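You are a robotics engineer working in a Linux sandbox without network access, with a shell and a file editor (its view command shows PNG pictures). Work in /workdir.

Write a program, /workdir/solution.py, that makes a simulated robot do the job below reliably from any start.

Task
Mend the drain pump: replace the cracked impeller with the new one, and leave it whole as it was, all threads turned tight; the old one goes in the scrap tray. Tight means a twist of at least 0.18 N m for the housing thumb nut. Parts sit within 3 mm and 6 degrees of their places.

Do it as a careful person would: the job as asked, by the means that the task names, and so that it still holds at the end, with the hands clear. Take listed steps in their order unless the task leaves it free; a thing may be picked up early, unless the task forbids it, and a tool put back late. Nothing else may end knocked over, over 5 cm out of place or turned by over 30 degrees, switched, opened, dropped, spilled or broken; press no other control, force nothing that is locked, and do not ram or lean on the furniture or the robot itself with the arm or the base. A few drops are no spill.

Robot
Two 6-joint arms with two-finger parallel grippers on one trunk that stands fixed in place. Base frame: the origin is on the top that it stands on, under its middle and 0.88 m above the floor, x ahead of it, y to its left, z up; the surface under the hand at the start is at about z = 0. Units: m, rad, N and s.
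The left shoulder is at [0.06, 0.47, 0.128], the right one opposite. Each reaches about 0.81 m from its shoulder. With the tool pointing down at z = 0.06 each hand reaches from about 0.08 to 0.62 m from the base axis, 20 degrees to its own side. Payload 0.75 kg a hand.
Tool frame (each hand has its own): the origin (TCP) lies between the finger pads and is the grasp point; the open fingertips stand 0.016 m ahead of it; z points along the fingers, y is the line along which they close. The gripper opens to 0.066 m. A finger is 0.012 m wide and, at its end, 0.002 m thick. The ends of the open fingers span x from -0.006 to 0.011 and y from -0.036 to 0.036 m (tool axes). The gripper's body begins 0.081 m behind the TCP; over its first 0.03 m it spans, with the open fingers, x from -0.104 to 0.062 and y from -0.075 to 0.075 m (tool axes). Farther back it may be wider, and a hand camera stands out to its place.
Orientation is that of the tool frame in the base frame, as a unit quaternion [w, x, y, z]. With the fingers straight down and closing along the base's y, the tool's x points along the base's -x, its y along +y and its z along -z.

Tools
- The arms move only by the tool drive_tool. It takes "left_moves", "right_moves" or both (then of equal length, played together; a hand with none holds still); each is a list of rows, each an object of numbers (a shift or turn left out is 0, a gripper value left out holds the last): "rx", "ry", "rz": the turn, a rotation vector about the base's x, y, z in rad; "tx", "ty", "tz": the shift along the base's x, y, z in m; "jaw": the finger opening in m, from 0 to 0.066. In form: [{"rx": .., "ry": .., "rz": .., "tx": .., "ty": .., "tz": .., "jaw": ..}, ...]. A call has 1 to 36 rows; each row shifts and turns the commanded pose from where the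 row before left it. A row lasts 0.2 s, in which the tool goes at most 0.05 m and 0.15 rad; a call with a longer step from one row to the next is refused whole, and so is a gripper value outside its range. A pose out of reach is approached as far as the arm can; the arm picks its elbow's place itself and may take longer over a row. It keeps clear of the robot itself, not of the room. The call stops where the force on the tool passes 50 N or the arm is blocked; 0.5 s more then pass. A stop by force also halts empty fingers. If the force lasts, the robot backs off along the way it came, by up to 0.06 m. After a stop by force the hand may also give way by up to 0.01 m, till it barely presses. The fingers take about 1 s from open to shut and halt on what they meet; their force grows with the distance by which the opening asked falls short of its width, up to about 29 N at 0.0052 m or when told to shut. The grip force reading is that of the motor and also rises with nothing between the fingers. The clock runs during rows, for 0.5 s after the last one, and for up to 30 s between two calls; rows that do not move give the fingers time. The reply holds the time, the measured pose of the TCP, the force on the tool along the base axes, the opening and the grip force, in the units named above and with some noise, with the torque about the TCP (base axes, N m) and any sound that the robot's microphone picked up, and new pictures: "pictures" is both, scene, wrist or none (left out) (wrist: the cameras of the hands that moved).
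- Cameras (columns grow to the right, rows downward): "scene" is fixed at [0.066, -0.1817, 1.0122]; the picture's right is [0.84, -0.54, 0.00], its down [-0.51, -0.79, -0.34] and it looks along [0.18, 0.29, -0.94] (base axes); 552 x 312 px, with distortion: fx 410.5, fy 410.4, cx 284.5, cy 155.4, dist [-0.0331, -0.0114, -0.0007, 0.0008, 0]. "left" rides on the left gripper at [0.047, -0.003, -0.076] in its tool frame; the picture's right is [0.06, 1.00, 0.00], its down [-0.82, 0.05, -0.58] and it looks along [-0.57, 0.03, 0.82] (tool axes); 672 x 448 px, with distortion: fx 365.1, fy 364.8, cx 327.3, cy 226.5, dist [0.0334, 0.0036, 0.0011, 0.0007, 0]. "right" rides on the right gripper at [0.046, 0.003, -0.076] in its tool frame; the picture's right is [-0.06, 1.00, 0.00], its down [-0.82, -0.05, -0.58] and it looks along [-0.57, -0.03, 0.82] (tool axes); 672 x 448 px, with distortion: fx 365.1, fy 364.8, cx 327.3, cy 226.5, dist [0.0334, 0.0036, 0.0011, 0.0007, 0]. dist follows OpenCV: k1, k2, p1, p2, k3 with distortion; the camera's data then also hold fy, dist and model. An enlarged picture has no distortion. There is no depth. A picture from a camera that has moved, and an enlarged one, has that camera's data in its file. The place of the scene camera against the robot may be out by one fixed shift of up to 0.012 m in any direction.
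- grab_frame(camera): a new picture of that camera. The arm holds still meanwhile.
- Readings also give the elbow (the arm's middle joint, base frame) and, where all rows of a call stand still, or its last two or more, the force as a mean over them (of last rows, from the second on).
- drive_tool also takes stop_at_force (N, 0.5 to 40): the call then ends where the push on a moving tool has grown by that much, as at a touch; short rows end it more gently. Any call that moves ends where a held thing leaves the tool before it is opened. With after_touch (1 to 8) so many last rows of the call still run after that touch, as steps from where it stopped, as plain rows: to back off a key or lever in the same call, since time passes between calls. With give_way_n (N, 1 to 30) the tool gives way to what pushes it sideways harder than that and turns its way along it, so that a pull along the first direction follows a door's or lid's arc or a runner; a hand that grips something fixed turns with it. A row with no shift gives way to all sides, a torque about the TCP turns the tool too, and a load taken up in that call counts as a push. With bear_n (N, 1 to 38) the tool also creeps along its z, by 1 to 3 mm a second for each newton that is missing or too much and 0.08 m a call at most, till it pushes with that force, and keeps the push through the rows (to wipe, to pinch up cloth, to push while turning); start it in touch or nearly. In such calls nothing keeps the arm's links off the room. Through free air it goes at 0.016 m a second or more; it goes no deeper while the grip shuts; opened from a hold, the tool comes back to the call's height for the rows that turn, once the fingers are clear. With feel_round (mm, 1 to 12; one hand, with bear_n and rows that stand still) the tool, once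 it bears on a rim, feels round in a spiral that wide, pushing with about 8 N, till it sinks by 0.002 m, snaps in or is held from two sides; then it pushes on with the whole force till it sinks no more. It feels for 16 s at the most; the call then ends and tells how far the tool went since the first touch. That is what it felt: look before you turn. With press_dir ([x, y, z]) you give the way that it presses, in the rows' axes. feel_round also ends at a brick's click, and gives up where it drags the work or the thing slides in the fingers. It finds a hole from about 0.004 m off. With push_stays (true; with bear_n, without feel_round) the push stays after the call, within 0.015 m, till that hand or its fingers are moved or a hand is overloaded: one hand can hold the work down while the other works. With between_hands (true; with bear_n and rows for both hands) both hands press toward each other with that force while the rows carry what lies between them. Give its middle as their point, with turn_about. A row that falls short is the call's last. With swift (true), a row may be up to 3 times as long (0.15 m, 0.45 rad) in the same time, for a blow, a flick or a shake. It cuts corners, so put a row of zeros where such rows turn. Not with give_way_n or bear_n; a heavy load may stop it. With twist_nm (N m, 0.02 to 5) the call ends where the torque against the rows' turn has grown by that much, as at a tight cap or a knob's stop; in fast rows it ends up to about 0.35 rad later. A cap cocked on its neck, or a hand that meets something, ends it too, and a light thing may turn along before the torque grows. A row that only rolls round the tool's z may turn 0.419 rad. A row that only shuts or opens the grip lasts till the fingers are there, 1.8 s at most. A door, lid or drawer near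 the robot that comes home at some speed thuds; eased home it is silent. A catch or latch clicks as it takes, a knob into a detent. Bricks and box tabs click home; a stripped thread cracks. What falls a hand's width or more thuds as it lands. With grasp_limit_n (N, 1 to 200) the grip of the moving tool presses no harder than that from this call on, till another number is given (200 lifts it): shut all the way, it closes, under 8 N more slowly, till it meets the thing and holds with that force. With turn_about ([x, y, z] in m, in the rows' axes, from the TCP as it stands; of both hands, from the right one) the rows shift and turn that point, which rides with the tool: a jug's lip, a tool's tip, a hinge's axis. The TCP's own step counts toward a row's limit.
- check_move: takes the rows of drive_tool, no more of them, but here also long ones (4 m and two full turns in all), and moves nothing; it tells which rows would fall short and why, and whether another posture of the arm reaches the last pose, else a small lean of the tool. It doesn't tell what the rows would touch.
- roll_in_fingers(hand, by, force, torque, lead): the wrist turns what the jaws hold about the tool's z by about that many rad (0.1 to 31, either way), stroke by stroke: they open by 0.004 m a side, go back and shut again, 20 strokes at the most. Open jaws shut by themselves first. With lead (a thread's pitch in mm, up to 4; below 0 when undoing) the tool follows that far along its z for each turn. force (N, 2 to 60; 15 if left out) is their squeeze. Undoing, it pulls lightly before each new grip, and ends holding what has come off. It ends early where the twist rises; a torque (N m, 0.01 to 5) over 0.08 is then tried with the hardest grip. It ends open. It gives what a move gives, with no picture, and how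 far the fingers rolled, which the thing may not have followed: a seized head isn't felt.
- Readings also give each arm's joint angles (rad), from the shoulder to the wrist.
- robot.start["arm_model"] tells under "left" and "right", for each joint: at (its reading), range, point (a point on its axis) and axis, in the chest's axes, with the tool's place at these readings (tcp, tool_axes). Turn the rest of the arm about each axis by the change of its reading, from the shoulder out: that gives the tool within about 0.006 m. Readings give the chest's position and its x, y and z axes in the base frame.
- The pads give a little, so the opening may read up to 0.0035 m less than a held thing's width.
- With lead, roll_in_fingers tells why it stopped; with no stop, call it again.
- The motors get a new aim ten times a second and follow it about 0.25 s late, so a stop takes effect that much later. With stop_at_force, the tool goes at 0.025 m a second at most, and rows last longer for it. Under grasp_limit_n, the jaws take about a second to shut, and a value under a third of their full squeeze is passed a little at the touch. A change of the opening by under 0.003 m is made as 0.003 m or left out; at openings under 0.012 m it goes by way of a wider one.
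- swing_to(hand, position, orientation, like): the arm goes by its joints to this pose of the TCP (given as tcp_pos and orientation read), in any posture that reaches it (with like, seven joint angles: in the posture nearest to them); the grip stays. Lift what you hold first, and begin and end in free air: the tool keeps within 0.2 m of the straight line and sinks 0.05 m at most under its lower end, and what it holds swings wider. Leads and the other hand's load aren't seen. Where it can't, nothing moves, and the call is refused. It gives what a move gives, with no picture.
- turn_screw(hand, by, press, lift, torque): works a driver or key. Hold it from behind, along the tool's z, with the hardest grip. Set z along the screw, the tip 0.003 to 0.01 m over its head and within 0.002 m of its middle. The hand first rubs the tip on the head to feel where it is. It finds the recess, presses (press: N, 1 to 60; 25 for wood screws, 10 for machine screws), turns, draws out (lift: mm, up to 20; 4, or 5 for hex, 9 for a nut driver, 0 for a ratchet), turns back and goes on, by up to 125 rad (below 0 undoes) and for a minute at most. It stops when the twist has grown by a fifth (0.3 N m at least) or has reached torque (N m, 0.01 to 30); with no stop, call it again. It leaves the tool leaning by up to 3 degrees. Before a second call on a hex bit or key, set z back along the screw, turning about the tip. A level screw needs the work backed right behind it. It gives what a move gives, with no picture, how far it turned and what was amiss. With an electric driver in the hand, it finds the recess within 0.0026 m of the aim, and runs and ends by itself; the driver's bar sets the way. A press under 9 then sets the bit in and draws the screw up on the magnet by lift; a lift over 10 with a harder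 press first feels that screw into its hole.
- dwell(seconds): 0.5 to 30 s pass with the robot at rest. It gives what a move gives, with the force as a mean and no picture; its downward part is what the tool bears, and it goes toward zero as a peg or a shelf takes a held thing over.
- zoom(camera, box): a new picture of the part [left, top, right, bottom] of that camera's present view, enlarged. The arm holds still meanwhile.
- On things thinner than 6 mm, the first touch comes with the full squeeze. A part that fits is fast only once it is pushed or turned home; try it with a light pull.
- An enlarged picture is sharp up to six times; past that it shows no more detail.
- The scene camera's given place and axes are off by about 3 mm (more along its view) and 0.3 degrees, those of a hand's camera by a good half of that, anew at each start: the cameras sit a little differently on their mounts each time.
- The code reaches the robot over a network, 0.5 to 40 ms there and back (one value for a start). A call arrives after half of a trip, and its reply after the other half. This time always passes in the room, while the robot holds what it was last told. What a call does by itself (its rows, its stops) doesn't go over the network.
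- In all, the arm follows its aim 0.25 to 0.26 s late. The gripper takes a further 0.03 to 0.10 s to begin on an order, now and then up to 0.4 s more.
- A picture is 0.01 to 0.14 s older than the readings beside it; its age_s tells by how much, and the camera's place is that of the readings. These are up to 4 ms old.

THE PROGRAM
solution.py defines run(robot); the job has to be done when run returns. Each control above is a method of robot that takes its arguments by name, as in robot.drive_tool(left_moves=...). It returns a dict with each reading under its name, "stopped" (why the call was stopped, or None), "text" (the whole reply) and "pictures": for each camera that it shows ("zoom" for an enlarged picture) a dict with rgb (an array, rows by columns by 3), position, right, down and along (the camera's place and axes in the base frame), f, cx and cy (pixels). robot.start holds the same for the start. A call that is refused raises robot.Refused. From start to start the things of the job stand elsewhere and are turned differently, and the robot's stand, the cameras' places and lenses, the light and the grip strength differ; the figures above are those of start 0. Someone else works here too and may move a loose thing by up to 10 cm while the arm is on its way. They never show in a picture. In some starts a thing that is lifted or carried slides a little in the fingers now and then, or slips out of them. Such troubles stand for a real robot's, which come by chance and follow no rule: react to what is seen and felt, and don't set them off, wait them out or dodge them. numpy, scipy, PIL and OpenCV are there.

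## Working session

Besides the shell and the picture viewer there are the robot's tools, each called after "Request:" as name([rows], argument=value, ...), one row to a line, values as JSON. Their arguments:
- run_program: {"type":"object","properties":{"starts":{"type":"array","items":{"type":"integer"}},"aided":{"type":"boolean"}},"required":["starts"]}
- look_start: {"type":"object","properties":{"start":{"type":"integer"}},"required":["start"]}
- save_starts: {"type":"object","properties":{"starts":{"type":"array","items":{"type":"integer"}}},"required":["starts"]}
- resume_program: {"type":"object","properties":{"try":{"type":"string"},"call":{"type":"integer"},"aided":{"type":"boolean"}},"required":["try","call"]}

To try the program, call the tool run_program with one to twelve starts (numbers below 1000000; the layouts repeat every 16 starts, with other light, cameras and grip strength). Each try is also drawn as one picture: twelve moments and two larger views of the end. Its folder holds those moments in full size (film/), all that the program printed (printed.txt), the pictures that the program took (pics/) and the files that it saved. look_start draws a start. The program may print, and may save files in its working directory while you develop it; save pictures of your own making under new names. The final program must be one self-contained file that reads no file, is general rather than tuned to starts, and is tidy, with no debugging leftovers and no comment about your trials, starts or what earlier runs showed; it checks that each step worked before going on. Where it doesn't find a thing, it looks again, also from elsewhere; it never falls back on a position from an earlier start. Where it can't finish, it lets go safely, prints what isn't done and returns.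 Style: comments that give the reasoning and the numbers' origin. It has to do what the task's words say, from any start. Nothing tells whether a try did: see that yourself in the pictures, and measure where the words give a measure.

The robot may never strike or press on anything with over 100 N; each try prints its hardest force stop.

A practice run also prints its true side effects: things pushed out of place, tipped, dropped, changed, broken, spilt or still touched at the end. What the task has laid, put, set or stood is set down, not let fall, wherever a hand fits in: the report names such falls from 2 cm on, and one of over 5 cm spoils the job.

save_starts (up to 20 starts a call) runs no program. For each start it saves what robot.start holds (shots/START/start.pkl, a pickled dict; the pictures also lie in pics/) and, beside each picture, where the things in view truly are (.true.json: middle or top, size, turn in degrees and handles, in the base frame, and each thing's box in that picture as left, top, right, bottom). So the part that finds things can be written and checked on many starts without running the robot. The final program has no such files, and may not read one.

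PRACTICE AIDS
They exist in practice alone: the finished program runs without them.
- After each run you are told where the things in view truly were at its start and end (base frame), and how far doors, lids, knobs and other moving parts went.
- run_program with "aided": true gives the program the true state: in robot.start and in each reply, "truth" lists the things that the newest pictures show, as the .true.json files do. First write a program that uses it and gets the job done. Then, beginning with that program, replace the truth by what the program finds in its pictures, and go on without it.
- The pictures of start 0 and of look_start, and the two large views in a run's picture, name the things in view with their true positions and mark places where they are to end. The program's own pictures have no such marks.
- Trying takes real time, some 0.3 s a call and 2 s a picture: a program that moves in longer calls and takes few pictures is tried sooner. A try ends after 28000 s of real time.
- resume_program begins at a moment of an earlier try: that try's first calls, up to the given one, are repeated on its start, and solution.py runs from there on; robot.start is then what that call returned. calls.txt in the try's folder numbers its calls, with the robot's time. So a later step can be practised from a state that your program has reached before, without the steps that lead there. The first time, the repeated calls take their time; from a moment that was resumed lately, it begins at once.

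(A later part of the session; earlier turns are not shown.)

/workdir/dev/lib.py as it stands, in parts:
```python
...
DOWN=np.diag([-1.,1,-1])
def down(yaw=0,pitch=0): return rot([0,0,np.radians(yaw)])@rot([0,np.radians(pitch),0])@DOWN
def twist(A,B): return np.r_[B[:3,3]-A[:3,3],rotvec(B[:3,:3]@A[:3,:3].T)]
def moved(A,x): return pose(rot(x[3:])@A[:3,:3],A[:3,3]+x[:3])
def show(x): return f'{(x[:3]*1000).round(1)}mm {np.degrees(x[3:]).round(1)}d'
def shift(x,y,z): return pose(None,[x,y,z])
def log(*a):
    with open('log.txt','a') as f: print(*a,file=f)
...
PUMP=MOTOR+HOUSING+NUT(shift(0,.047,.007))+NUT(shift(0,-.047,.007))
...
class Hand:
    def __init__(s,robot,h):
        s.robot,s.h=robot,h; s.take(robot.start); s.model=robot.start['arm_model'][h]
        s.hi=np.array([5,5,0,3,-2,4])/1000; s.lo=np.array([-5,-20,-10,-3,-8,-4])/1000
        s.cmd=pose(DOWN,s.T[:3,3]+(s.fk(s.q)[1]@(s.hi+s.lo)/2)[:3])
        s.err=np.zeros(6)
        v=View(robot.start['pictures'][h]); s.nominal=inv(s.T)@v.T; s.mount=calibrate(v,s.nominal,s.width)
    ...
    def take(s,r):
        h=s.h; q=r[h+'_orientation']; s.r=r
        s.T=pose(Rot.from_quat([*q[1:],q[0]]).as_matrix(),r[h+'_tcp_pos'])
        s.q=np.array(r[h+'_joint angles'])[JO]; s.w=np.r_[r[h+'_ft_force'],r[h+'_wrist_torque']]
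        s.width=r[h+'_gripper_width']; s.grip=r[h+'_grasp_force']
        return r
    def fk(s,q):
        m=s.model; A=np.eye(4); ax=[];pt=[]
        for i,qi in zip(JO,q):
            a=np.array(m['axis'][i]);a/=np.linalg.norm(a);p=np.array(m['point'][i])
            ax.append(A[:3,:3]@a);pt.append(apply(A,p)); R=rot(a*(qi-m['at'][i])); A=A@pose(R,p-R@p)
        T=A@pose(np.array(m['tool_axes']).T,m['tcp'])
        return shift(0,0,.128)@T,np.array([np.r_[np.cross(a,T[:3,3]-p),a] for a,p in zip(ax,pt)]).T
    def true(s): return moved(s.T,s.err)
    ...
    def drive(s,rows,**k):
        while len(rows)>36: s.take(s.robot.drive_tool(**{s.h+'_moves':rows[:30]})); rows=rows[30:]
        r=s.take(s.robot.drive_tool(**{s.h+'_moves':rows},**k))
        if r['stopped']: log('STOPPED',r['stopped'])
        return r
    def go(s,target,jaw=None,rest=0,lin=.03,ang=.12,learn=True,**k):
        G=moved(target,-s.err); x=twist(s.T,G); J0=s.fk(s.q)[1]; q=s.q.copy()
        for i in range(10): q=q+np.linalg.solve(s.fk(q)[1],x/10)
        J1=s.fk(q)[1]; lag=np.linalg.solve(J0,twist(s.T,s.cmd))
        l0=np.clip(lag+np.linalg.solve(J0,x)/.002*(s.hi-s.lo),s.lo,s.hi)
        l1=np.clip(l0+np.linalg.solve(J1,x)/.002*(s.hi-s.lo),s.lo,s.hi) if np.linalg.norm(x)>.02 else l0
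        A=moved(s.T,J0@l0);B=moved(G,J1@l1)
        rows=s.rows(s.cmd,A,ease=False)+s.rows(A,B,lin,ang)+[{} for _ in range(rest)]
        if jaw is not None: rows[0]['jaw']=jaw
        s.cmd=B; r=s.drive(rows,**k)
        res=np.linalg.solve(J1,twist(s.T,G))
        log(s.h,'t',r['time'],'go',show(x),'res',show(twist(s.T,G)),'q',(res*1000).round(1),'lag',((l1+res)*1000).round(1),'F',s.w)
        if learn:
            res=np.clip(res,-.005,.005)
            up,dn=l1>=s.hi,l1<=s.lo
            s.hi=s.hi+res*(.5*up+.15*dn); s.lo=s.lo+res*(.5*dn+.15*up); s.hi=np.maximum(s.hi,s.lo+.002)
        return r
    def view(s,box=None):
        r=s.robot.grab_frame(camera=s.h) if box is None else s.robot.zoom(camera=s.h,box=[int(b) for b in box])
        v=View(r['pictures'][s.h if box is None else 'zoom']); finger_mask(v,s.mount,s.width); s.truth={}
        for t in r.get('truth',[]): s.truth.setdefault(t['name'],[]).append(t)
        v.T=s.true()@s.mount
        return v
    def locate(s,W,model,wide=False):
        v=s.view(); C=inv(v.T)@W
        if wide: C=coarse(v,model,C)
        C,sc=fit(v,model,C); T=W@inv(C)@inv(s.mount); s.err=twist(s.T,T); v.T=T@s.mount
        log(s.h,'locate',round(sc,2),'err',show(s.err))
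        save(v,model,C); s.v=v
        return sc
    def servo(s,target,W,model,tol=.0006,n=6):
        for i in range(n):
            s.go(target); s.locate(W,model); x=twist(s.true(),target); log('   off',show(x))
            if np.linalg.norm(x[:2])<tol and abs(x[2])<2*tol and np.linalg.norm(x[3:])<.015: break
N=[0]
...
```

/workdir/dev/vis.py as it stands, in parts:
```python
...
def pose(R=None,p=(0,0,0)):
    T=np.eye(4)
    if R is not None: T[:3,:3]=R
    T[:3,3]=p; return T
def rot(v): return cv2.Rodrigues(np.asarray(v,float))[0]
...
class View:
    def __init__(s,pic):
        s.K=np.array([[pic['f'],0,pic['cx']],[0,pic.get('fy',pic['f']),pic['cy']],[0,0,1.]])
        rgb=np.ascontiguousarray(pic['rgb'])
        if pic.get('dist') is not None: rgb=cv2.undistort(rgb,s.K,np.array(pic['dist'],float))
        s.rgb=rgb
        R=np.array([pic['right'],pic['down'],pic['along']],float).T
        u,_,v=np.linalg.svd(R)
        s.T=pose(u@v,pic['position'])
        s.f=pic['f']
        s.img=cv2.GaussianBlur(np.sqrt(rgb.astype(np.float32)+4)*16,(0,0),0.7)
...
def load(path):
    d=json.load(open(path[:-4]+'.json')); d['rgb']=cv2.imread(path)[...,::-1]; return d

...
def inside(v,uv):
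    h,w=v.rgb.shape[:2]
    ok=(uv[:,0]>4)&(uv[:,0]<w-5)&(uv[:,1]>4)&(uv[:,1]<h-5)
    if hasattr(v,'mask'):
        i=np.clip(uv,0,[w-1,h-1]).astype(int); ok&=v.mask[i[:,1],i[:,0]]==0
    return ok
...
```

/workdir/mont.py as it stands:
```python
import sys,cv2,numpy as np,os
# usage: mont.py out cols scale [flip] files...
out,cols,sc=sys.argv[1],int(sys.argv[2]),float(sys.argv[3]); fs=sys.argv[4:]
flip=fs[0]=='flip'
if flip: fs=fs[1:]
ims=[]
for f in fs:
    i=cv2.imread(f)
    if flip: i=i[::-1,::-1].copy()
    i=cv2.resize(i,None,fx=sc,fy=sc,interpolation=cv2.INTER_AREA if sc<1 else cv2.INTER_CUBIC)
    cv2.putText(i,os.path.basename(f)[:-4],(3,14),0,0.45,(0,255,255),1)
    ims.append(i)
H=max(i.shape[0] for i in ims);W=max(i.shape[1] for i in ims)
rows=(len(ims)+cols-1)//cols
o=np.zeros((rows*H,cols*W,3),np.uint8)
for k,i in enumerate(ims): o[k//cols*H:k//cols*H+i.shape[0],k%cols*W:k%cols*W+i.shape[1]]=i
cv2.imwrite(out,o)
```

Request:
run_program(starts=[0], aided=true)

```text
start 0: the program ran to its end; ended at 53 s after 30 calls; force stops 0; side effects: none; picture: runs/007_start0/film.png
truly, at the start (base frame, m): pump housing middle [0.23, 0.055, 0.125], turned -90.0 degrees; new impeller middle [0.436, 0.214, 0.02], turned -155.0 degrees; housing thumb nut middle [0.25, 0.102, 0.108], turned -90.0 degrees; housing thumb nut middle [0.25, 0.008, 0.108], turned -90.0 degrees; cracked impeller middle [0.25, 0.055, 0.113], turned -90.0 degrees; drainer scrap top [0.265, -0.105, 0.016], turned -90.0 degrees; scrap tray middle [0.265, -0.105, 0.024], turned -90.0 degrees; drain pump motor middle [0.25, 0.055, 0.064], turned -90.0 degrees; sponge middle [0.459, -0.065, 0.556]; drain pump work board middle [0.335, 0.016, 0.006], turned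 -90.0 degrees; order card middle [0.46, 0.036, 0.541], turned -180.0 degrees; drain pump leaflet middle [0.605, 0.186, 0.133], turned -90.0 degrees; counter zero key middle [0.507, -0.192, 0.033], slid to -0.0 (shut 0.0, open 0.003); token counter switch middle [0.5, -0.227, 0.029], turned to -0.0 degrees (shut 0.0, open 40.0); token counter weighing pan middle [0.585, -0.174, 0.085], slid to 0.0 (shut -0.002, open 0.024); ink pad middle [0.605, -0.083, 0.548], turned -88.0 degrees
truly, at the end (base frame, m): pump housing middle [0.226, 0.05, 0.125], turned -86.0 degrees; new impeller middle [0.436, 0.214, 0.02], turned -155.0 degrees; housing thumb nut middle [0.243, 0.098, 0.108], turned -68.0 degrees; housing thumb nut middle [0.25, 0.004, 0.108], turned -86.0 degrees; drainer scrap top [0.265, -0.105, 0.016], turned -90.0 degrees; drain pump motor middle [0.246, 0.051, 0.064], turned -86.0 degrees; drain pump work board middle [0.335, 0.015, 0.006], turned -90.0 degrees; scrap tray middle [0.265, -0.105, 0.024], turned -90.0 degrees; token counter switch middle [0.5, -0.227, 0.029], turned to -0.0 degrees (shut 0.0, open 40.0); counter zero key middle [0.507, -0.192, 0.033], slid to -0.0 (shut 0.0, open 0.003); wash card middle [0.246, -0.535, 0.001], turned -175.0 degrees; drain pump leaflet middle [0.605, 0.186, 0.133], turned -90.0 degrees; wash card middle [0.376, -0.524, 0.001], turned -98.0 degrees; print key middle [0.518, -0.474, 0.098], slid to -0.0 (shut 0.0, open 0.003); token counter weighing pan middle [0.585, -0.174, 0.085], slid to 0.0 (shut -0.002, open 0.024); sponge middle [0.459, -0.065, 0.556]
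truly, parts that move: counter zero key slides from 0 (shut) to 3 (open) mm: -0 at the start, -0 to -0 on the way, -0 at the end; token counter switch turns from 0 (shut) to 40 (open) degrees: -0 at the start, -0 to -0 on the way, -0 at the end; token counter weighing pan slides from -2 (shut) to 24 (open) mm: 0 at the start, 0 to 0 on the way, 0 at the end; print key slides from 0 (shut) to 3 (open) mm: -0 at the start, -0 to -0 on the way, -0 at the end
```

```bash
cd /workdir && D=$(ls -d runs/* | tail -1); cat $D/log.txt; python3 mont.py pics/m1.png 3 0.7 flip $(ls $D/fit*.jpg | tail -6)
```

```text
calib [ 1.4  0.8 -1.9]mm [-0.3 -0.1 -0. ]d 0.1045813681849238
calib [ 0.4 -0.4 -1. ]mm [ 0.1 -0.   0.2]d 0.13408695440589885
right t 2.9 go [ -74.6 -163.6  -54.3]mm [ 1.1 -0.7 -0.5]d res [ 0.   0.5 -4.4]mm [-0.3  0.2 -0.7]d q [ 0.9  5.6  9.9  0.2 -8.3 12.9] lag [ -4.1 -14.4   9.9  -1.1 -16.3   8.9] F [ 1.1   4.3   2.6  -0.11  0.01 -0.09]
left t 6.8 go [ -49.5  -90.7 -115.1]mm [ -1.3   0.1 -89.8]d res [ 0.5 -0.5  1.9]mm [-0.1 -0.2 -0.3]d q [ 1.  -0.4 -5.8 -3.2  3.  -4.4] lag [ 6.   4.6 -5.8 -0.2 -5.  -8.4] F [ 0.2  -0.5   2.9   0.05  0.09  0.07]
left locate 0.88 err [ 3.2 -2.3  0.5]mm [ 1.3 -2.4 -2.3]d
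left t 8.9 go [ -2.7   1.8 -43.6]mm [-1.4  2.1  2. ]d res [0.5 0.1 1.7]mm [-0.5 -0.1  0.3]d q [-2.7 -6.5  3.6  3.2 -6.   2. ] lag [ -7.6  -1.7   1.1   4.6 -12.5   5.3] F [-1.2   0.8   1.8   0.03 -0.03 -0.08]
left t 9.8 go [ 0.5  0.1 -3.3]mm [-0.5 -0.1  0.3]d res [0.3 0.2 0.1]mm [ 0.  0. -0.]d q [-0.9  0.2 -0.6 -0.2  0.9 -1. ] lag [ -7.1 -20.6  -1.3   2.9  -8.1   3.4] F [ 3.3  -7.1   0.5   0.08 -0.04  0.01]
left locate 0.75 err [ 2.3 -2.   0.2]mm [ 1.4 -2.4 -2.6]d
   off [ 1.2 -0.1  0.4]mm [-0.1 -0.   0.2]d
left t 11.0 go [ 1.2 -0.1  0.4]mm [-0.   0.   0.2]d res [ 0.9 -0.6  0.5]mm [ 0.  -0.1  0.1]d q [-0.5  2.7 -5.7 -1.6  2.8  1.4] lag [ -7.2  -1.6 -16.    1.3  -1.3   5.2] F [-0.8   0.9   0.1  -0.06  0.   -0.02]
left locate 0.74 err [ 2.3 -1.9 -0. ]mm [ 1.5 -2.4 -2.7]d
   off [ 0.9 -0.7  0.7]mm [-0.  -0.   0.2]d
left t 12.3 go [ 0.9 -0.7  0.7]mm [-0.  -0.   0.2]d res [ 0.2 -1.7  1.5]mm [-0.3 -0.2 -0.1]d q [ 1.6 -0.4 -4.7 -0.4 -1.7 -1. ] lag [ -5.3   2.  -17.5  -0.4  -3.9   3.5] F [-2.6   5.2  -0.8  -0.04 -0.01 -0.05]
left locate 0.76 err [ 2.3 -1.8 -0.2]mm [ 1.4 -2.3 -2.9]d
   off [ 0.2 -1.8  1.7]mm [-0.2 -0.3  0. ]d
left t 13.5 go [ 0.2 -1.8  1.7]mm [-0.2 -0.3  0. ]d res [ 0.2 -1.6  2.2]mm [-0.3 -0.2  0. ]d q [ 1.8 -1.1 -6.  -0.8  0.5  2.5] lag [  7.    1.1 -21.1  -4.1  -3.6   6.5] F [-2.1   3.8  -1.7   0.01  0.04 -0.1 ]
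left locate 0.77 err [ 2.8 -1.6 -0.2]mm [ 1.4 -2.4 -2.8]d
   off [-0.3 -1.8  2.2]mm [-0.3 -0.1 -0.1]d
left t 14.6 go [-0.3 -1.8  2.2]mm [-0.3 -0.2 -0.1]d res [ 0.2 -0.4 -0.1]mm [-0.2 -0.1  0. ]d q [-0.4 -1.1  2.   0.9 -4.8 -0.6] lag [  5.6 -10.2 -15.6  -2.8  -7.8   4.7] F [ 0.    0.7  -1.2   0.07  0.08  0.02]
left locate 0.76 err [ 2.2 -1.7 -0.1]mm [ 1.5 -2.4 -2.5]d
   off [ 0.8 -0.3 -0.2]mm [-0.4  0.  -0.3]d
left t 15.8 go [ 0.8 -0.3 -0.2]mm [-0.4 -0.  -0.3]d res [-0.1 -0.  -0.3]mm [ 0.  -0.1  0.3]d q [ 1.  -0.2  1.2 -1.4 -1.4  6.3] lag [ -5.  -21.1  -1.7   0.6 -10.9   0.6] F [ 2.7  -5.8   0.9   0.11  0.    0.03]
left locate 0.79 err [ 2.1 -2.1 -0.2]mm [ 1.5 -2.2 -2.9]d
   off [ 0.   0.4 -0.2]mm [ 0.  -0.3  0.7]d
left t 17.3 go [  0.    0.4 -17.2]mm [ 0.1 -0.3  0.7]d res [0.1 0.3 0.1]mm [0.1 0.2 0.1]d q [-1.7  0.8 -1.2  2.5  2.8 -0. ] lag [ 4.3  2.4 -3.5 -1.4 -7.4  5.7] F [ 0.3   0.2   2.1   0.04  0.08 -0.04]
left locate 0.72 err [ 2.4 -2.   0.1]mm [ 1.4 -2.3 -2.9]d
   off [-0.2  0.2 -0.2]mm [0.1 0.3 0.1]d
['time: 31.8', 'left_tcp_pos: [0.2353, 0.1105, 0.1234]', 'left_orientation: [-0.032, 0.264, 0.964, 0.002]', 'left_ft_force: [-1.2, 3.8, 5.7]', 'left_mean force: [-1.53, 4.41, 4.57]', 'left_wrist_torque: [-0.31, 0.07, -0.09]', 'left_gripper_width: 0.037', 'left_grasp_force: 0.1', 'left_joint angles: [1.094, 0.215, 0.0, 1.646, 0.047, 1.328, 0.548]', 'left_elbow: [0.1161, 0.3619, 0.409]', 'fingers rolled: -0.262', 'strokes: 2', 'stopped: the twist at the wrist rose to the torque asked for']
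[([0.242, 0.098, 0.108], -67.0), ([0.249, 0.005, 0.108], -86.0)]
left locate 0.21 err [-1.7 -1.2  3.7]mm [ 4.4 -4.3 -2.6]d
[-16.4  10.3   4.1]mm [ 4.7 -3.7 56.9]d
['time: 48.4', 'left_tcp_pos: [0.221, 0.1039, 0.1244]', 'left_orientation: [-0.04, -0.169, 0.985, 0.011]', 'left_ft_force: [0.5, -0.5, 1.3]', 'left_mean force: [-0.26, 0.36, 1.45]', 'left_wrist_torque: [-0.03, 0.04, 0.08]', 'left_gripper_width: 0.0', 'left_grasp_force: 20.1', 'left_joint angles: [1.121, 0.209, 0.0, 1.651, 0.073, 1.325, 1.442]', 'left_elbow: [0.1119, 0.361, 0.409]', 'fingers rolled: -0.297', 'strokes: 1', 'stopped: the grip shut on nothing']
[([0.243, 0.098, 0.108], -68.0), ([0.25, 0.004, 0.108], -86.0)]
left locate 0.31 err [-1.1  3.1  9.8]mm [ 1.1 -7.6 -9.9]d
[-30.1   8.   11.2]mm [-1.4 -3.8 99.6]d
['time: 50.6', 'left_tcp_pos: [0.221, 0.1039, 0.1244]', 'left_orientation: [-0.04, -0.169, 0.985, 0.011]', 'left_ft_force: [0.2, 0.6, 2.2]', 'left_mean force: [-0.15, 0.1, 1.48]', 'left_wrist_torque: [-0.01, 0.08, 0.05]', 'left_gripper_width: 0.0', 'left_grasp_force: 20.2', 'left_joint angles: [1.121, 0.209, 0.0, 1.651, 0.073, 1.325, 1.442]', 'left_elbow: [0.1119, 0.361, 0.409]', 'fingers rolled: 0.0', 'strokes: 0', 'stopped: the jaws are shut, and hold nothing']
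[([0.243, 0.098, 0.108], -68.0), ([0.25, 0.004, 0.108], -86.0)]
left locate 0.29 err [4.3 2.2 9.8]mm [  1.4  -5.  -13. ]d
[-24.7   7.1  11.2]mm [ 1.2 -2.5 96.6]d
['time: 52.9', 'left_tcp_pos: [0.221, 0.1039, 0.1244]', 'left_orientation: [-0.04, -0.169, 0.985, 0.011]', 'left_ft_force: [-1.1, 0.1, 0.7]', 'left_mean force: [-0.65, 0.15, 1.38]', 'left_wrist_torque: [-0.02, 0.06, 0.05]', 'left_gripper_width: 0.0', 'left_grasp_force: 20.5', 'left_joint angles: [1.121, 0.209, 0.0, 1.651, 0.073, 1.325, 1.442]', 'left_elbow: [0.1119, 0.361, 0.409]', 'fingers rolled: 0.0', 'strokes: 0', 'stopped: the jaws are shut, and hold nothing']
[([0.243, 0.098, 0.108], -68.0), ([0.25, 0.004, 0.108], -86.0)]
left locate 0.27 err [ 4.1  2.1 10.1]mm [  1.5  -5.1 -12.8]d
[-24.9   7.   11.5]mm [ 1.3 -2.6 96.7]d
```

View /workdir/pics/m1.png

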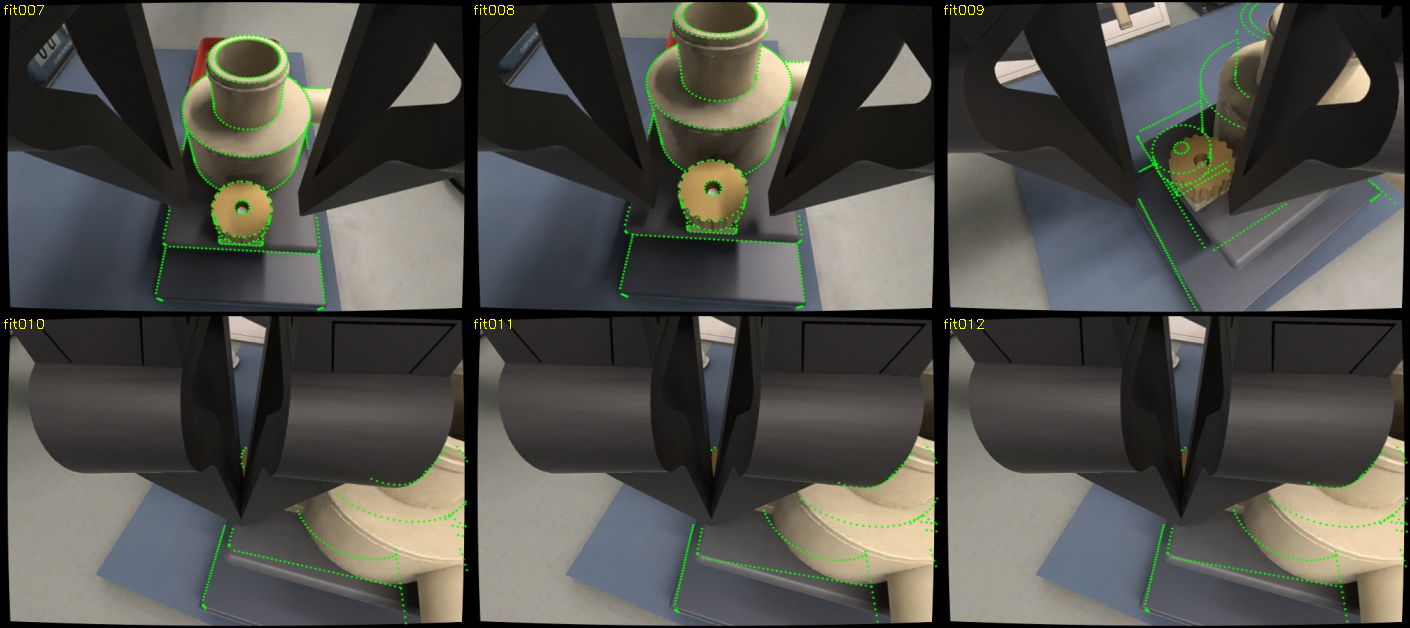

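```bash
cd /workdir && cat > solution.py <<'E'
import sys
sys.path.insert(0,'/workdir/dev')
from lib import *
def run(robot):
    L=Hand(robot,'left');R=Hand(robot,'right')
    R.go(pose(down(90),[0.36,-0.2,0.2]))
    L.go(pose(down(-90),[0.33,0.19,0.15]))
    out=[]
    J=[h.fk(h.q)[1] for h in(L,R)]
    def step(dq):
        rows={}
        for h,j in zip((L,R),J):
            B=moved(h.cmd,j@dq); rows[h.h+'_moves']=h.rows(h.cmd,B,ease=False)+[{}]; h.cmd=B
        r=robot.drive_tool(**rows); L.take(r);R.take(r)
        out.append((dq,[(h.cmd,h.T,h.q,h.w) for h in(L,R)]))
    for j in range(6):
        for sg in [1]*5+[-1]*12+[1]*10+[-3]:
            step(np.eye(6)[j]*sg*.004)
    rs=np.random.RandomState(0); c=np.zeros(6)
    for i in range(80):
        n=c*.5+rs.randn(6)*.009; step(n-c); c=n
    pickle.dump((J,out),open('id.pkl','wb'))
E
```

```text
(no output)
```

Request:
run_program(starts=[5], aided=true)

```text
start 5: the program ran to its end; ended at 238 s after 250 calls; force stops 0; side effects: none; picture: runs/008_start5/film.png
truly, at the start (base frame, m): pump housing middle [0.255, 0.011, 0.118], turned -92.0 degrees; new impeller middle [0.414, 0.139, 0.016], turned 135.0 degrees; housing thumb nut middle [0.277, 0.057, 0.101], turned -92.0 degrees; housing thumb nut middle [0.274, -0.037, 0.101], turned -92.0 degrees; cracked impeller middle [0.275, 0.01, 0.105], turned -92.0 degrees; drainer scrap top [0.285, -0.15, 0.009], turned -92.0 degrees; drain pump motor middle [0.275, 0.01, 0.057], turned -92.0 degrees; scrap tray middle [0.285, -0.15, 0.017], turned -92.0 degrees; drain pump work board middle [0.359, -0.032, -0.001], turned -92.0 degrees; counter zero key middle [0.524, -0.246, 0.026], slid to -0.0 (shut 0.0, open 0.003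); token counter switch middle [0.516, -0.281, 0.022], turned to -0.0 degrees (shut 0.0, open 40.0); drain pump leaflet middle [0.638, 0.122, 0.125], turned -93.0 degrees; token counter weighing pan middle [0.603, -0.23, 0.078], slid to 0.0 (shut -0.002, open 0.024)
truly, at the end (base frame, m): pump housing middle [0.255, 0.011, 0.118], turned -92.0 degrees; new impeller middle [0.414, 0.139, 0.016], turned 135.0 degrees; housing thumb nut middle [0.277, 0.057, 0.101], turned -92.0 degrees; housing thumb nut middle [0.274, -0.037, 0.101], turned -92.0 degrees; cracked impeller middle [0.275, 0.01, 0.105], turned -92.0 degrees; drainer scrap top [0.285, -0.15, 0.009], turned -92.0 degrees; scrap tray middle [0.285, -0.15, 0.017], turned -92.0 degrees; drain pump motor middle [0.275, 0.01, 0.057], turned -92.0 degrees; counter zero key middle [0.524, -0.246, 0.026], slid to -0.0 (shut 0.0, open 0.003); token counter switch middle [0.516, -0.281, 0.022], turned to -0.0 degrees (shut 0.0, open 40.0); drain pump work board middle [0.359, -0.032, -0.001], turned -92.0 degrees; token counter weighing pan middle [0.603, -0.23, 0.078], slid to 0.0 (shut -0.002, open 0.024); drain pump leaflet middle [0.638, 0.122, 0.125], turned -93.0 degrees; sealer time dial middle [0.581, 0.471, 0.02], turned to 60.0 degrees (shut 0.0, open 180.0)
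truly, parts that move: counter zero key slides from 0 (shut) to 3 (open) mm: -0 at the start, -0 to -0 on the way, -0 at the end; token counter switch turns from 0 (shut) to 40 (open) degrees: -0 at the start, -0 to -0 on the way, -0 at the end; token counter weighing pan slides from -2 (shut) to 24 (open) mm: 0 at the start, 0 to 0 on the way, 0 at the end; ticket printer lid turns from 0 (shut) to 100 (open) degrees: -0 at the start, -0 to -0 on the way, -0 at the end; sealer time dial turns from 0 (shut) to 180 (open) degrees: 60 at the start, 60 to 60 on the way, 60 at the end
```

```bash
cd /workdir/dev && cat > idp.py <<'E'
from lib import *
import glob
J,out=pickle.load(open(sorted(glob.glob('../runs/*/id.pkl'))[-1],'rb'))
im=np.full((6*170,1560,3),255,np.uint8)
c=np.cumsum([o[0] for o in out],0)*1000
for a in(0,1):
    q=np.array([o[1][a][2] for o in out]);q=(q-q[0])*1000
    tau=np.array([J[a].T@o[1][a][3] for o in out])
    for j in range(6):
        for y,col in ((c[:,j],(0,0,0)),(q[:,j],[(0,0,255),(255,0,0)][a]))+(((-tau[:,j]*[30,10,10,30,30,100][j],(0,190,0)),) if a==0 else ()):
            cv2.polylines(im,[np.c_[np.arange(len(y))*6.2+5,j*170+85-y*2.6].astype(np.int32)],False,col,1,cv2.LINE_AA)
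cv2.imwrite('../pics/m1.png',im)
E
python3 idp.py
```

```text
(no output)
```

View /workdir/pics/m1.png

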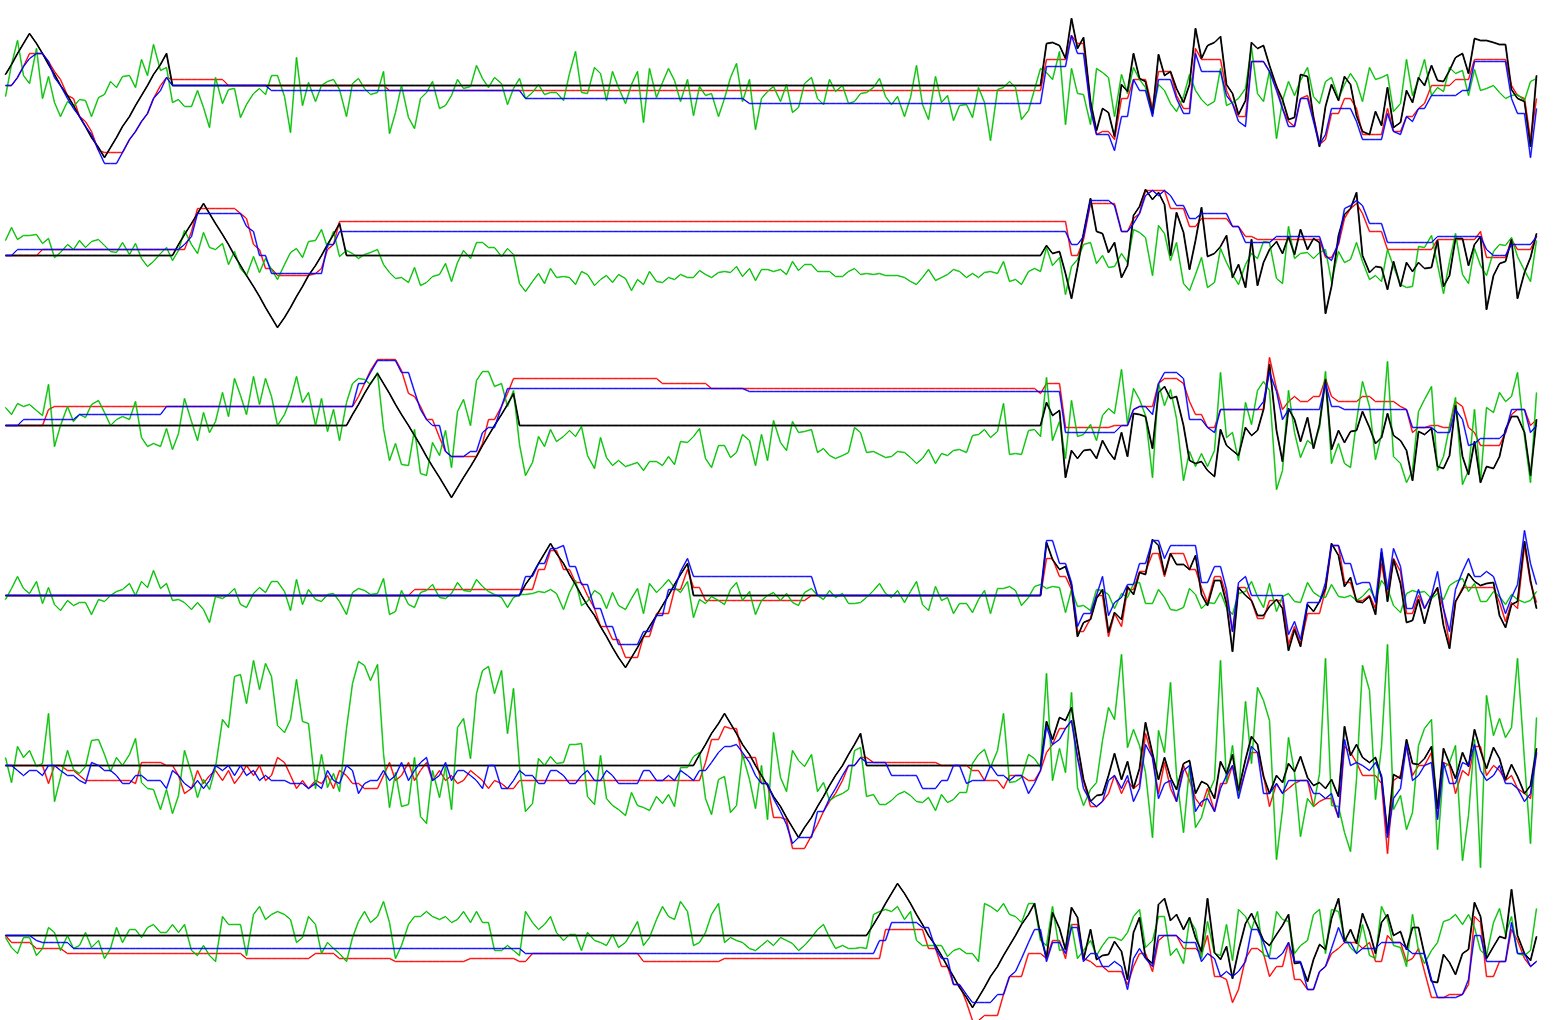

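```bash
cd /workdir/dev && cat >> idp.py <<'E'
for a in(0,1):
    q=np.array([o[1][a][2] for o in out])*1000; dq=np.diff(q,axis=0)
    lag=np.array([np.linalg.solve(J[a],twist(o[1][a][1],o[1][a][0])) for o in out])*1000
    lag2=c-q; lag2+= (lag-lag2).mean(0)
    print('noise of pose-derived vs joint',(lag-lag2).std(0).round(1))
    for j in range(6):
        u=lag2[1:][dq[:,j]>2.5,j];d=lag2[1:][dq[:,j]<-2.5,j]
        print(a,j,'hi',np.percentile(u,[10,50,90]).round(1),'lo',np.percentile(d,[10,50,90]).round(1),'ext',lag2[:,j].min().round(1),lag2[:,j].max().round(1))
    for j,sl in((2,slice(56,86)),(1,slice(28,58))):
      print(np.c_[c[sl,j],q[sl,j]-q[sl,j][0],lag2[sl,j]].T.round().astype(int))
E
python3 idp.py
```

```text
noise of pose-derived vs joint [0.9 1.  1.  1.2 1.2 1.2]
0 0 hi [2.7 4.8 6.4] lo [-6.1 -4.  -1.4] ext -7.1 8.7
0 1 hi [-3.  -0.4  1.7] lo [-21.7 -19.5 -17. ] ext -23.7 4.3
0 2 hi [-2.   0.7  3.4] lo [-16.  -12.9  -9.9] ext -18.4 5.2
0 3 hi [1.1 2.5 6. ] lo [-2.3  0.5  4.3] ext -5.3 9.4
0 4 hi [-12.5  -8.5  -5.5] lo [-10.9  -6.5  -3.5] ext -15.5 -0.7
0 5 hi [ 3.5  8.7 11.2] lo [-1.8  0.   5.5] ext -5.5 16.2
[[  4   8  12  16  20  16  12   8   4   0  -4  -8 -12 -16 -20 -24 -28 -24 -20 -16 -12  -8  -4   0   4   8  12   0   0   0]
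 [  0   4   9  14  18  18  18  18  14   5   4   0  -5  -5 -12 -17 -19 -19 -19 -19 -19 -14  -5  -5   0   5  11  11  11  11]
 [  1   1   0  -1  -1  -5  -9 -13 -13  -8 -11 -11 -10 -14 -11 -10 -12  -8  -4   0   4   3  -2   2   1   0  -2 -14 -14 -14]]
[[  4   8  12  16  20  16  12   8   4   0  -4  -8 -12 -16 -20 -24 -28 -24 -20 -16 -12  -8  -4   0   4   8  12   0   0   0]
 [  0   0   7  16  16  16  16  16  16  16  14  12   2   0  -7  -7 -10 -10 -10 -10 -10 -10  -9  -7   0   2  11  11  11  11]
 [  0   4   1  -4   0  -4  -8 -12 -16 -20 -22 -24 -18 -20 -17 -21 -22 -18 -14 -10  -6  -2   1   3   0   2  -3 -15 -15 -15]]
noise of pose-derived vs joint [0.7 0.8 1.  1.  1.2 1.2]
1 0 hi [1.8 3.  4.6] lo [-7.  -4.7 -2.3] ext -8.0 7.6
1 1 hi [-0.2  1.8  2.9] lo [-22.3 -18.9 -16.4] ext -23.5 6.8
1 2 hi [-5.9 -1.8  3. ] lo [-15.8 -14.5 -12.3] ext -19.3 4.6
1 3 hi [-1.5  1.4  4.2] lo [-3.5 -1.3  2.1] ext -5.1 8.2
1 4 hi [-13.6 -10.6  -5.7] lo [-11.9  -8.5  -4.6] ext -16.6 -0.6
1 5 hi [ 9.5 11.2 13. ] lo [-0.9  1.5  5.5] ext -2.9 21.2
[[  4   8  12  16  20  16  12   8   4   0  -4  -8 -12 -16 -20 -24 -28 -24 -20 -16 -12  -8  -4   0   4   8  12   0   0   0]
 [  0   9   9  13  18  18  18  18  13  13   6  -1  -5  -7  -7 -17 -19 -19 -19 -17 -17 -10  -8  -8   0   7   7   7   7   7]
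 [ -2  -7  -3  -3  -4  -8 -12 -16 -15 -19 -16 -13 -13 -15 -19 -13 -15 -11  -7  -5  -1  -4  -2   2  -2  -5  -1 -13 -13 -13]]
[[  4   8  12  16  20  16  12   8   4   0  -4  -8 -12 -16 -20 -24 -28 -24 -20 -16 -12  -8  -4   0   4   8  12   0   0   0]
 [  0   2   5  14  14  14  14  14  14  14  14   9   7  -2  -2  -9  -9  -9  -9  -9  -9  -9  -9  -9   2   2   7   7   7   7]
 [  2   4   5   0   4   0  -4  -8 -12 -16 -20 -19 -21 -16 -20 -17 -21 -17 -13  -9  -5  -1   3   7   0   4   3  -9  -9  -9]]
```

```bash
cd /workdir/dev && python3 - <<'E'
import numpy as np
for zt in(12,16,22):
  for w in(25,33):
    h=np.linspace(0,70,141)[:,None]; t=np.linspace(0,1,12)[None]
    x=-0.6-3-.36*h+0*t; y=w/2+.1*h+t*(2.5+.3*h); z=zt+h+0*t
    o=[]
    for a in(20,25,30,35,40,45,50):
        c,s=np.cos(np.radians(a)),np.sin(np.radians(a)); X=47+c*x-s*y;Y=s*x+c*y; r=np.hypot(X,Y)
        d=np.minimum(np.hypot(np.maximum(r-31,0),np.maximum(z-36,0)),np.hypot(np.maximum(r-17,0),np.maximum(z-62,0))).min()
        d2=np.hypot(np.maximum(X-29.5,0),np.maximum(z-30,0)).min()
        o.append((a,round(float(d),1),round(float(d2),1)))
    print(zt,w,o)
E
python3 - <<'E'
import re
s=open('lib.py').read()
a=s.index("        s.hi=np.array"); b=s.index("        s.err=np.zeros(6)")
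s=s[:a]+'''        s.hi=np.array([4,2,0,1,-6,4])/1000; s.lo=np.array([-4,-19,-13,-1,-7,-4])/1000
        s.qc=s.q+(s.hi+s.lo)/2; s.qc=s.ik(pose(DOWN,s.fk(s.qc)[0][:3,3]),s.qc)
'''+s[b:]
a=s.index("    def go(s"); b=s.index("    def view(s")
s=s[:a]+'''    def ik(s,G,q):
        for i in range(40):
            T,J=s.fk(q); d=np.linalg.solve(J,twist(T,G)); q=q+d*min(1,.3/(abs(d).max()+1e-12))
            if abs(d).max()<1e-6: break
        return q
    def to(s,qc,**k):
        rows=s.rows(s.fk(s.qc)[0],s.fk(qc)[0],**k); s.qc=qc; return rows
    def go(s,target,jaw=None,rest=0,lin=.03,ang=.12,only=None,**k):
        x=twist(s.true(),target); T,J=s.fk(s.q)
        if only is None:
            q1=s.ik(moved(T,x),s.q); d0=np.linalg.solve(J,x); d1=np.linalg.solve(s.fk(q1)[1],x)
        else:
            ax=[0,1,2,5] if 1 in only else [0,1,5]
            d0=np.zeros(6); d0[only]=np.linalg.solve(J[np.ix_(ax,only)],x[ax]); d1=d0; q1=s.q+d0
        mid=(s.hi+s.lo)/2; half=(s.hi-s.lo)/2
        l0=mid+half*np.clip(d0/.002,-1,1); l1=mid+half*np.clip(d1/.002,-1,1)
        rows=s.to(s.q+l0,ease=False)+s.to(q1+l1,lin=lin,ang=ang)+[{} for _ in range(rest)]
        if jaw is not None: rows[0]['jaw']=jaw
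        r=s.drive(rows,**k); res=q1-s.q
        log(s.h,'t',r['time'],'go',only,show(x),'res',show(twist(s.true(),target)),'lag',((s.qc-s.q)*1000).round(),'F',s.w)
        g=np.array([.2,.15,.15,.4,.4,.2])*np.clip(res,-.006,.006)*((abs(d1)>.004)|(half<.002)); s.hi=s.hi+g;s.lo=s.lo+g
        return r
'''+s[b:]
s=s.replace("s.go(target); s.locate(W,model); x=twist(s.true(),target); log('   off',show(x))","x=twist(s.true(),target); fine=np.linalg.norm(x[:2])<.004 and np.linalg.norm(x[3:])<.02 and abs(x[2])<.005\n            s.go(target,only=None if not fine else [1,3,4,5] if abs(x[2])>.0015 else [3,4,5]); s.locate(W,model); x=twist(s.true(),target); log('   off',show(x))")
s=s.replace("abs(x[2])<2*tol and np.linalg.norm(x[3:])<.015","abs(x[2])<.0015 and np.linalg.norm(x[3:])<.02")
s=s.replace("""T=A@pose(np.array(m['tool_axes']).T,m['tcp'])""","""T=A@pose(Rot.from_matrix(np.array(m['tool_axes']).T).as_matrix(),m['tcp'])""")
open('lib.py','w').write(s)
s=open('vis.py').read()
s=s.replace("rgb=cv2.undistort(rgb,s.K,np.array(pic['dist'],float))","rgb=cv2.remap(rgb,*cv2.initUndistortRectifyMap(s.K,np.array(pic['dist'],float),None,s.K,rgb.shape[1::-1],cv2.CV_32FC1),cv2.INTER_CUBIC,borderMode=cv2.BORDER_REPLICATE)")
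s=s.replace("ok=(uv[:,0]>4)&(uv[:,0]<w-5)&(uv[:,1]>4)&(uv[:,1]<h-5)","ok=(uv[:,0]>14)&(uv[:,0]<w-16)&(uv[:,1]>8)&(uv[:,1]<h-9)")
open('vis.py','w').write(s)
E
cd .. && cat > solution.py <<'E'
import sys
sys.path.insert(0,'/workdir/dev')
from lib import *
def run(robot):
    L=Hand(robot,'left');R=Hand(robot,'right')
    m=[t for t in robot.start['truth'] if t['name']=='drain pump motor'][0]
    W=pose(rot([0,0,np.radians(m['yaw']+90)]),np.array(m['centre'])+[0,0,.03])
    R.go(pose(down(),[0.2,-0.25,0.25]))
    def at(z): return W@pose(down(-90),[0,.047,z])@shift(-.002,0,-.016)
    L.go(at(.08)); L.locate(W,PUMP,True)
    L.go(at(.03),jaw=.040); L.locate(W,PUMP)
    L.servo(at(.013),W,PUMP)
    def nut():
        v=L.view(); N[0]+=1; cv2.imwrite(f'fit{N[0]:03d}.jpg',v.rgb[...,::-1]); return [(t['centre'],t['yaw'],t['tilt']) for t in L.truth['housing thumb nut'][:1]+L.truth['drain pump motor']]
    e6=np.eye(6)[5]
    def roll(a): return L.to(L.qc+e6*a,ang=.3,ease=False)
    A=np.radians(26)
    L.drive([{'jaw':.033}]+roll(-A)+[{}],grasp_limit_n=200)
    z=.013
    for i in range(70):
        r=L.drive([{'jaw':.018}]+roll(2*A)); log(i,r['time'],'w',L.width,L.grip,'F',L.w,'lag',((L.qc-L.q)*1000).round(),[k+str(r[k]) for k in r if 'sound' in k or 'hear' in k])
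        if i%3==2 or i<3:
            L.drive([{'jaw':.033}]+roll(-A)); n=nut(); log('   ',n)
            zn=n[0][0][2]-W[2,3]-.001
            if zn>z+.0025 :
                z=zn; L.go(at(z))
            if n[0][2]>3 or zn>.026: break
            L.drive(roll(-A))
        else: L.drive([{'jaw':.033}]+roll(-2*A))
    pickle.dump((L,R,W),open('state.pkl','wb'))
E
```

```text
12 25 [(20, 0.9, 0.4), (25, 0.0, 0.0), (30, 0.0, 0.0), (35, 0.0, 0.0), (40, 0.0, 0.0), (45, 0.0, 0.0), (50, 0.0, 0.0)]
12 33 [(20, 1.0, 0.0), (25, 0.0, 0.0), (30, 0.0, 0.0), (35, 0.0, 0.0), (40, 0.0, 0.0), (45, 0.0, 0.0), (50, 0.0, 0.0)]
16 25 [(20, 2.2, 2.1), (25, 0.8, 0.9), (30, 0.0, 0.0), (35, 0.0, 0.0), (40, 0.0, 0.0), (45, 0.0, 0.0), (50, 0.0, 0.0)]
16 33 [(20, 2.3, 0.9), (25, 0.8, 0.0), (30, 0.0, 0.0), (35, 0.0, 0.0), (40, 0.0, 0.0), (45, 0.0, 0.0), (50, 0.0, 0.0)]
22 25 [(20, 4.3, 4.7), (25, 2.8, 3.5), (30, 1.1, 2.5), (35, 0.0, 1.6), (40, 0.0, 0.8), (45, 0.0, 0.0), (50, 0.0, 0.0)]
22 33 [(20, 4.3, 3.4), (25, 2.8, 2.0), (30, 1.0, 0.7), (35, 0.0, 0.0), (40, 0.0, 0.0), (45, 0.0, 0.0), (50, 0.0, 0.0)]
```

Request:
run_program(starts=[0], aided=true)

```text
start 0: the program ran to its end; ended at 280 s after 210 calls; force stops 0; side effects: none; picture: runs/009_start0/film.png
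truly, at the start (base frame, m): pump housing middle [0.23, 0.055, 0.125], turned -90.0 degrees; new impeller middle [0.436, 0.214, 0.02], turned -155.0 degrees; housing thumb nut middle [0.25, 0.102, 0.108], turned -90.0 degrees; housing thumb nut middle [0.25, 0.008, 0.108], turned -90.0 degrees; cracked impeller middle [0.25, 0.055, 0.113], turned -90.0 degrees; drainer scrap top [0.265, -0.105, 0.016], turned -90.0 degrees; scrap tray middle [0.265, -0.105, 0.024], turned -90.0 degrees; drain pump motor middle [0.25, 0.055, 0.064], turned -90.0 degrees; sponge middle [0.459, -0.065, 0.556]; drain pump work board middle [0.335, 0.016, 0.006], turned -90.0 degrees; order card middle [0.46, 0.036, 0.541], turned -180.0 degrees; drain pump leaflet middle [0.605, 0.186, 0.133], turned -90.0 degrees; counter zero key middle [0.507, -0.192, 0.033], slid to -0.0 (shut 0.0, open 0.003); token counter switch middle [0.5, -0.227, 0.029], turned to -0.0 degrees (shut 0.0, open 40.0); token counter weighing pan middle [0.585, -0.174, 0.085], slid to 0.0 (shut -0.002, open 0.024); ink pad middle [0.605, -0.083, 0.548], turned -88.0 degrees
truly, at the end (base frame, m): pump housing middle [0.23, 0.055, 0.125], turned -90.0 degrees; new impeller middle [0.436, 0.215, 0.02], turned -155.0 degrees; housing thumb nut middle [0.25, 0.102, 0.114], turned -44.0 degrees; housing thumb nut middle [0.25, 0.008, 0.108], turned -90.0 degrees; drainer scrap top [0.265, -0.105, 0.016], turned -90.0 degrees; drain pump motor middle [0.25, 0.055, 0.064], turned -90.0 degrees; drain pump work board middle [0.335, 0.015, 0.006], turned -90.0 degrees; scrap tray middle [0.265, -0.105, 0.024], turned -90.0 degrees; drain pump leaflet middle [0.605, 0.186, 0.133], turned -90.0 degrees; token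 counter switch middle [0.5, -0.227, 0.029], turned to -0.0 degrees (shut 0.0, open 40.0); wash card middle [0.246, -0.535, 0.001], turned -175.0 degrees; counter zero key middle [0.507, -0.192, 0.033], slid to -0.0 (shut 0.0, open 0.003); print key middle [0.518, -0.474, 0.098], slid to -0.0 (shut 0.0, open 0.003); token counter weighing pan middle [0.585, -0.174, 0.085], slid to 0.0 (shut -0.002, open 0.024); sponge middle [0.459, -0.065, 0.556]
truly, parts that move: counter zero key slides from 0 (shut) to 3 (open) mm: -0 at the start, -0 to -0 on the way, -0 at the end; token counter switch turns from 0 (shut) to 40 (open) degrees: -0 at the start, -0 to -0 on the way, -0 at the end; token counter weighing pan slides from -2 (shut) to 24 (open) mm: 0 at the start, 0 to 0 on the way, 0 at the end; print key slides from 0 (shut) to 3 (open) mm: -0 at the start, -0 to -0 on the way, -0 at the end
```

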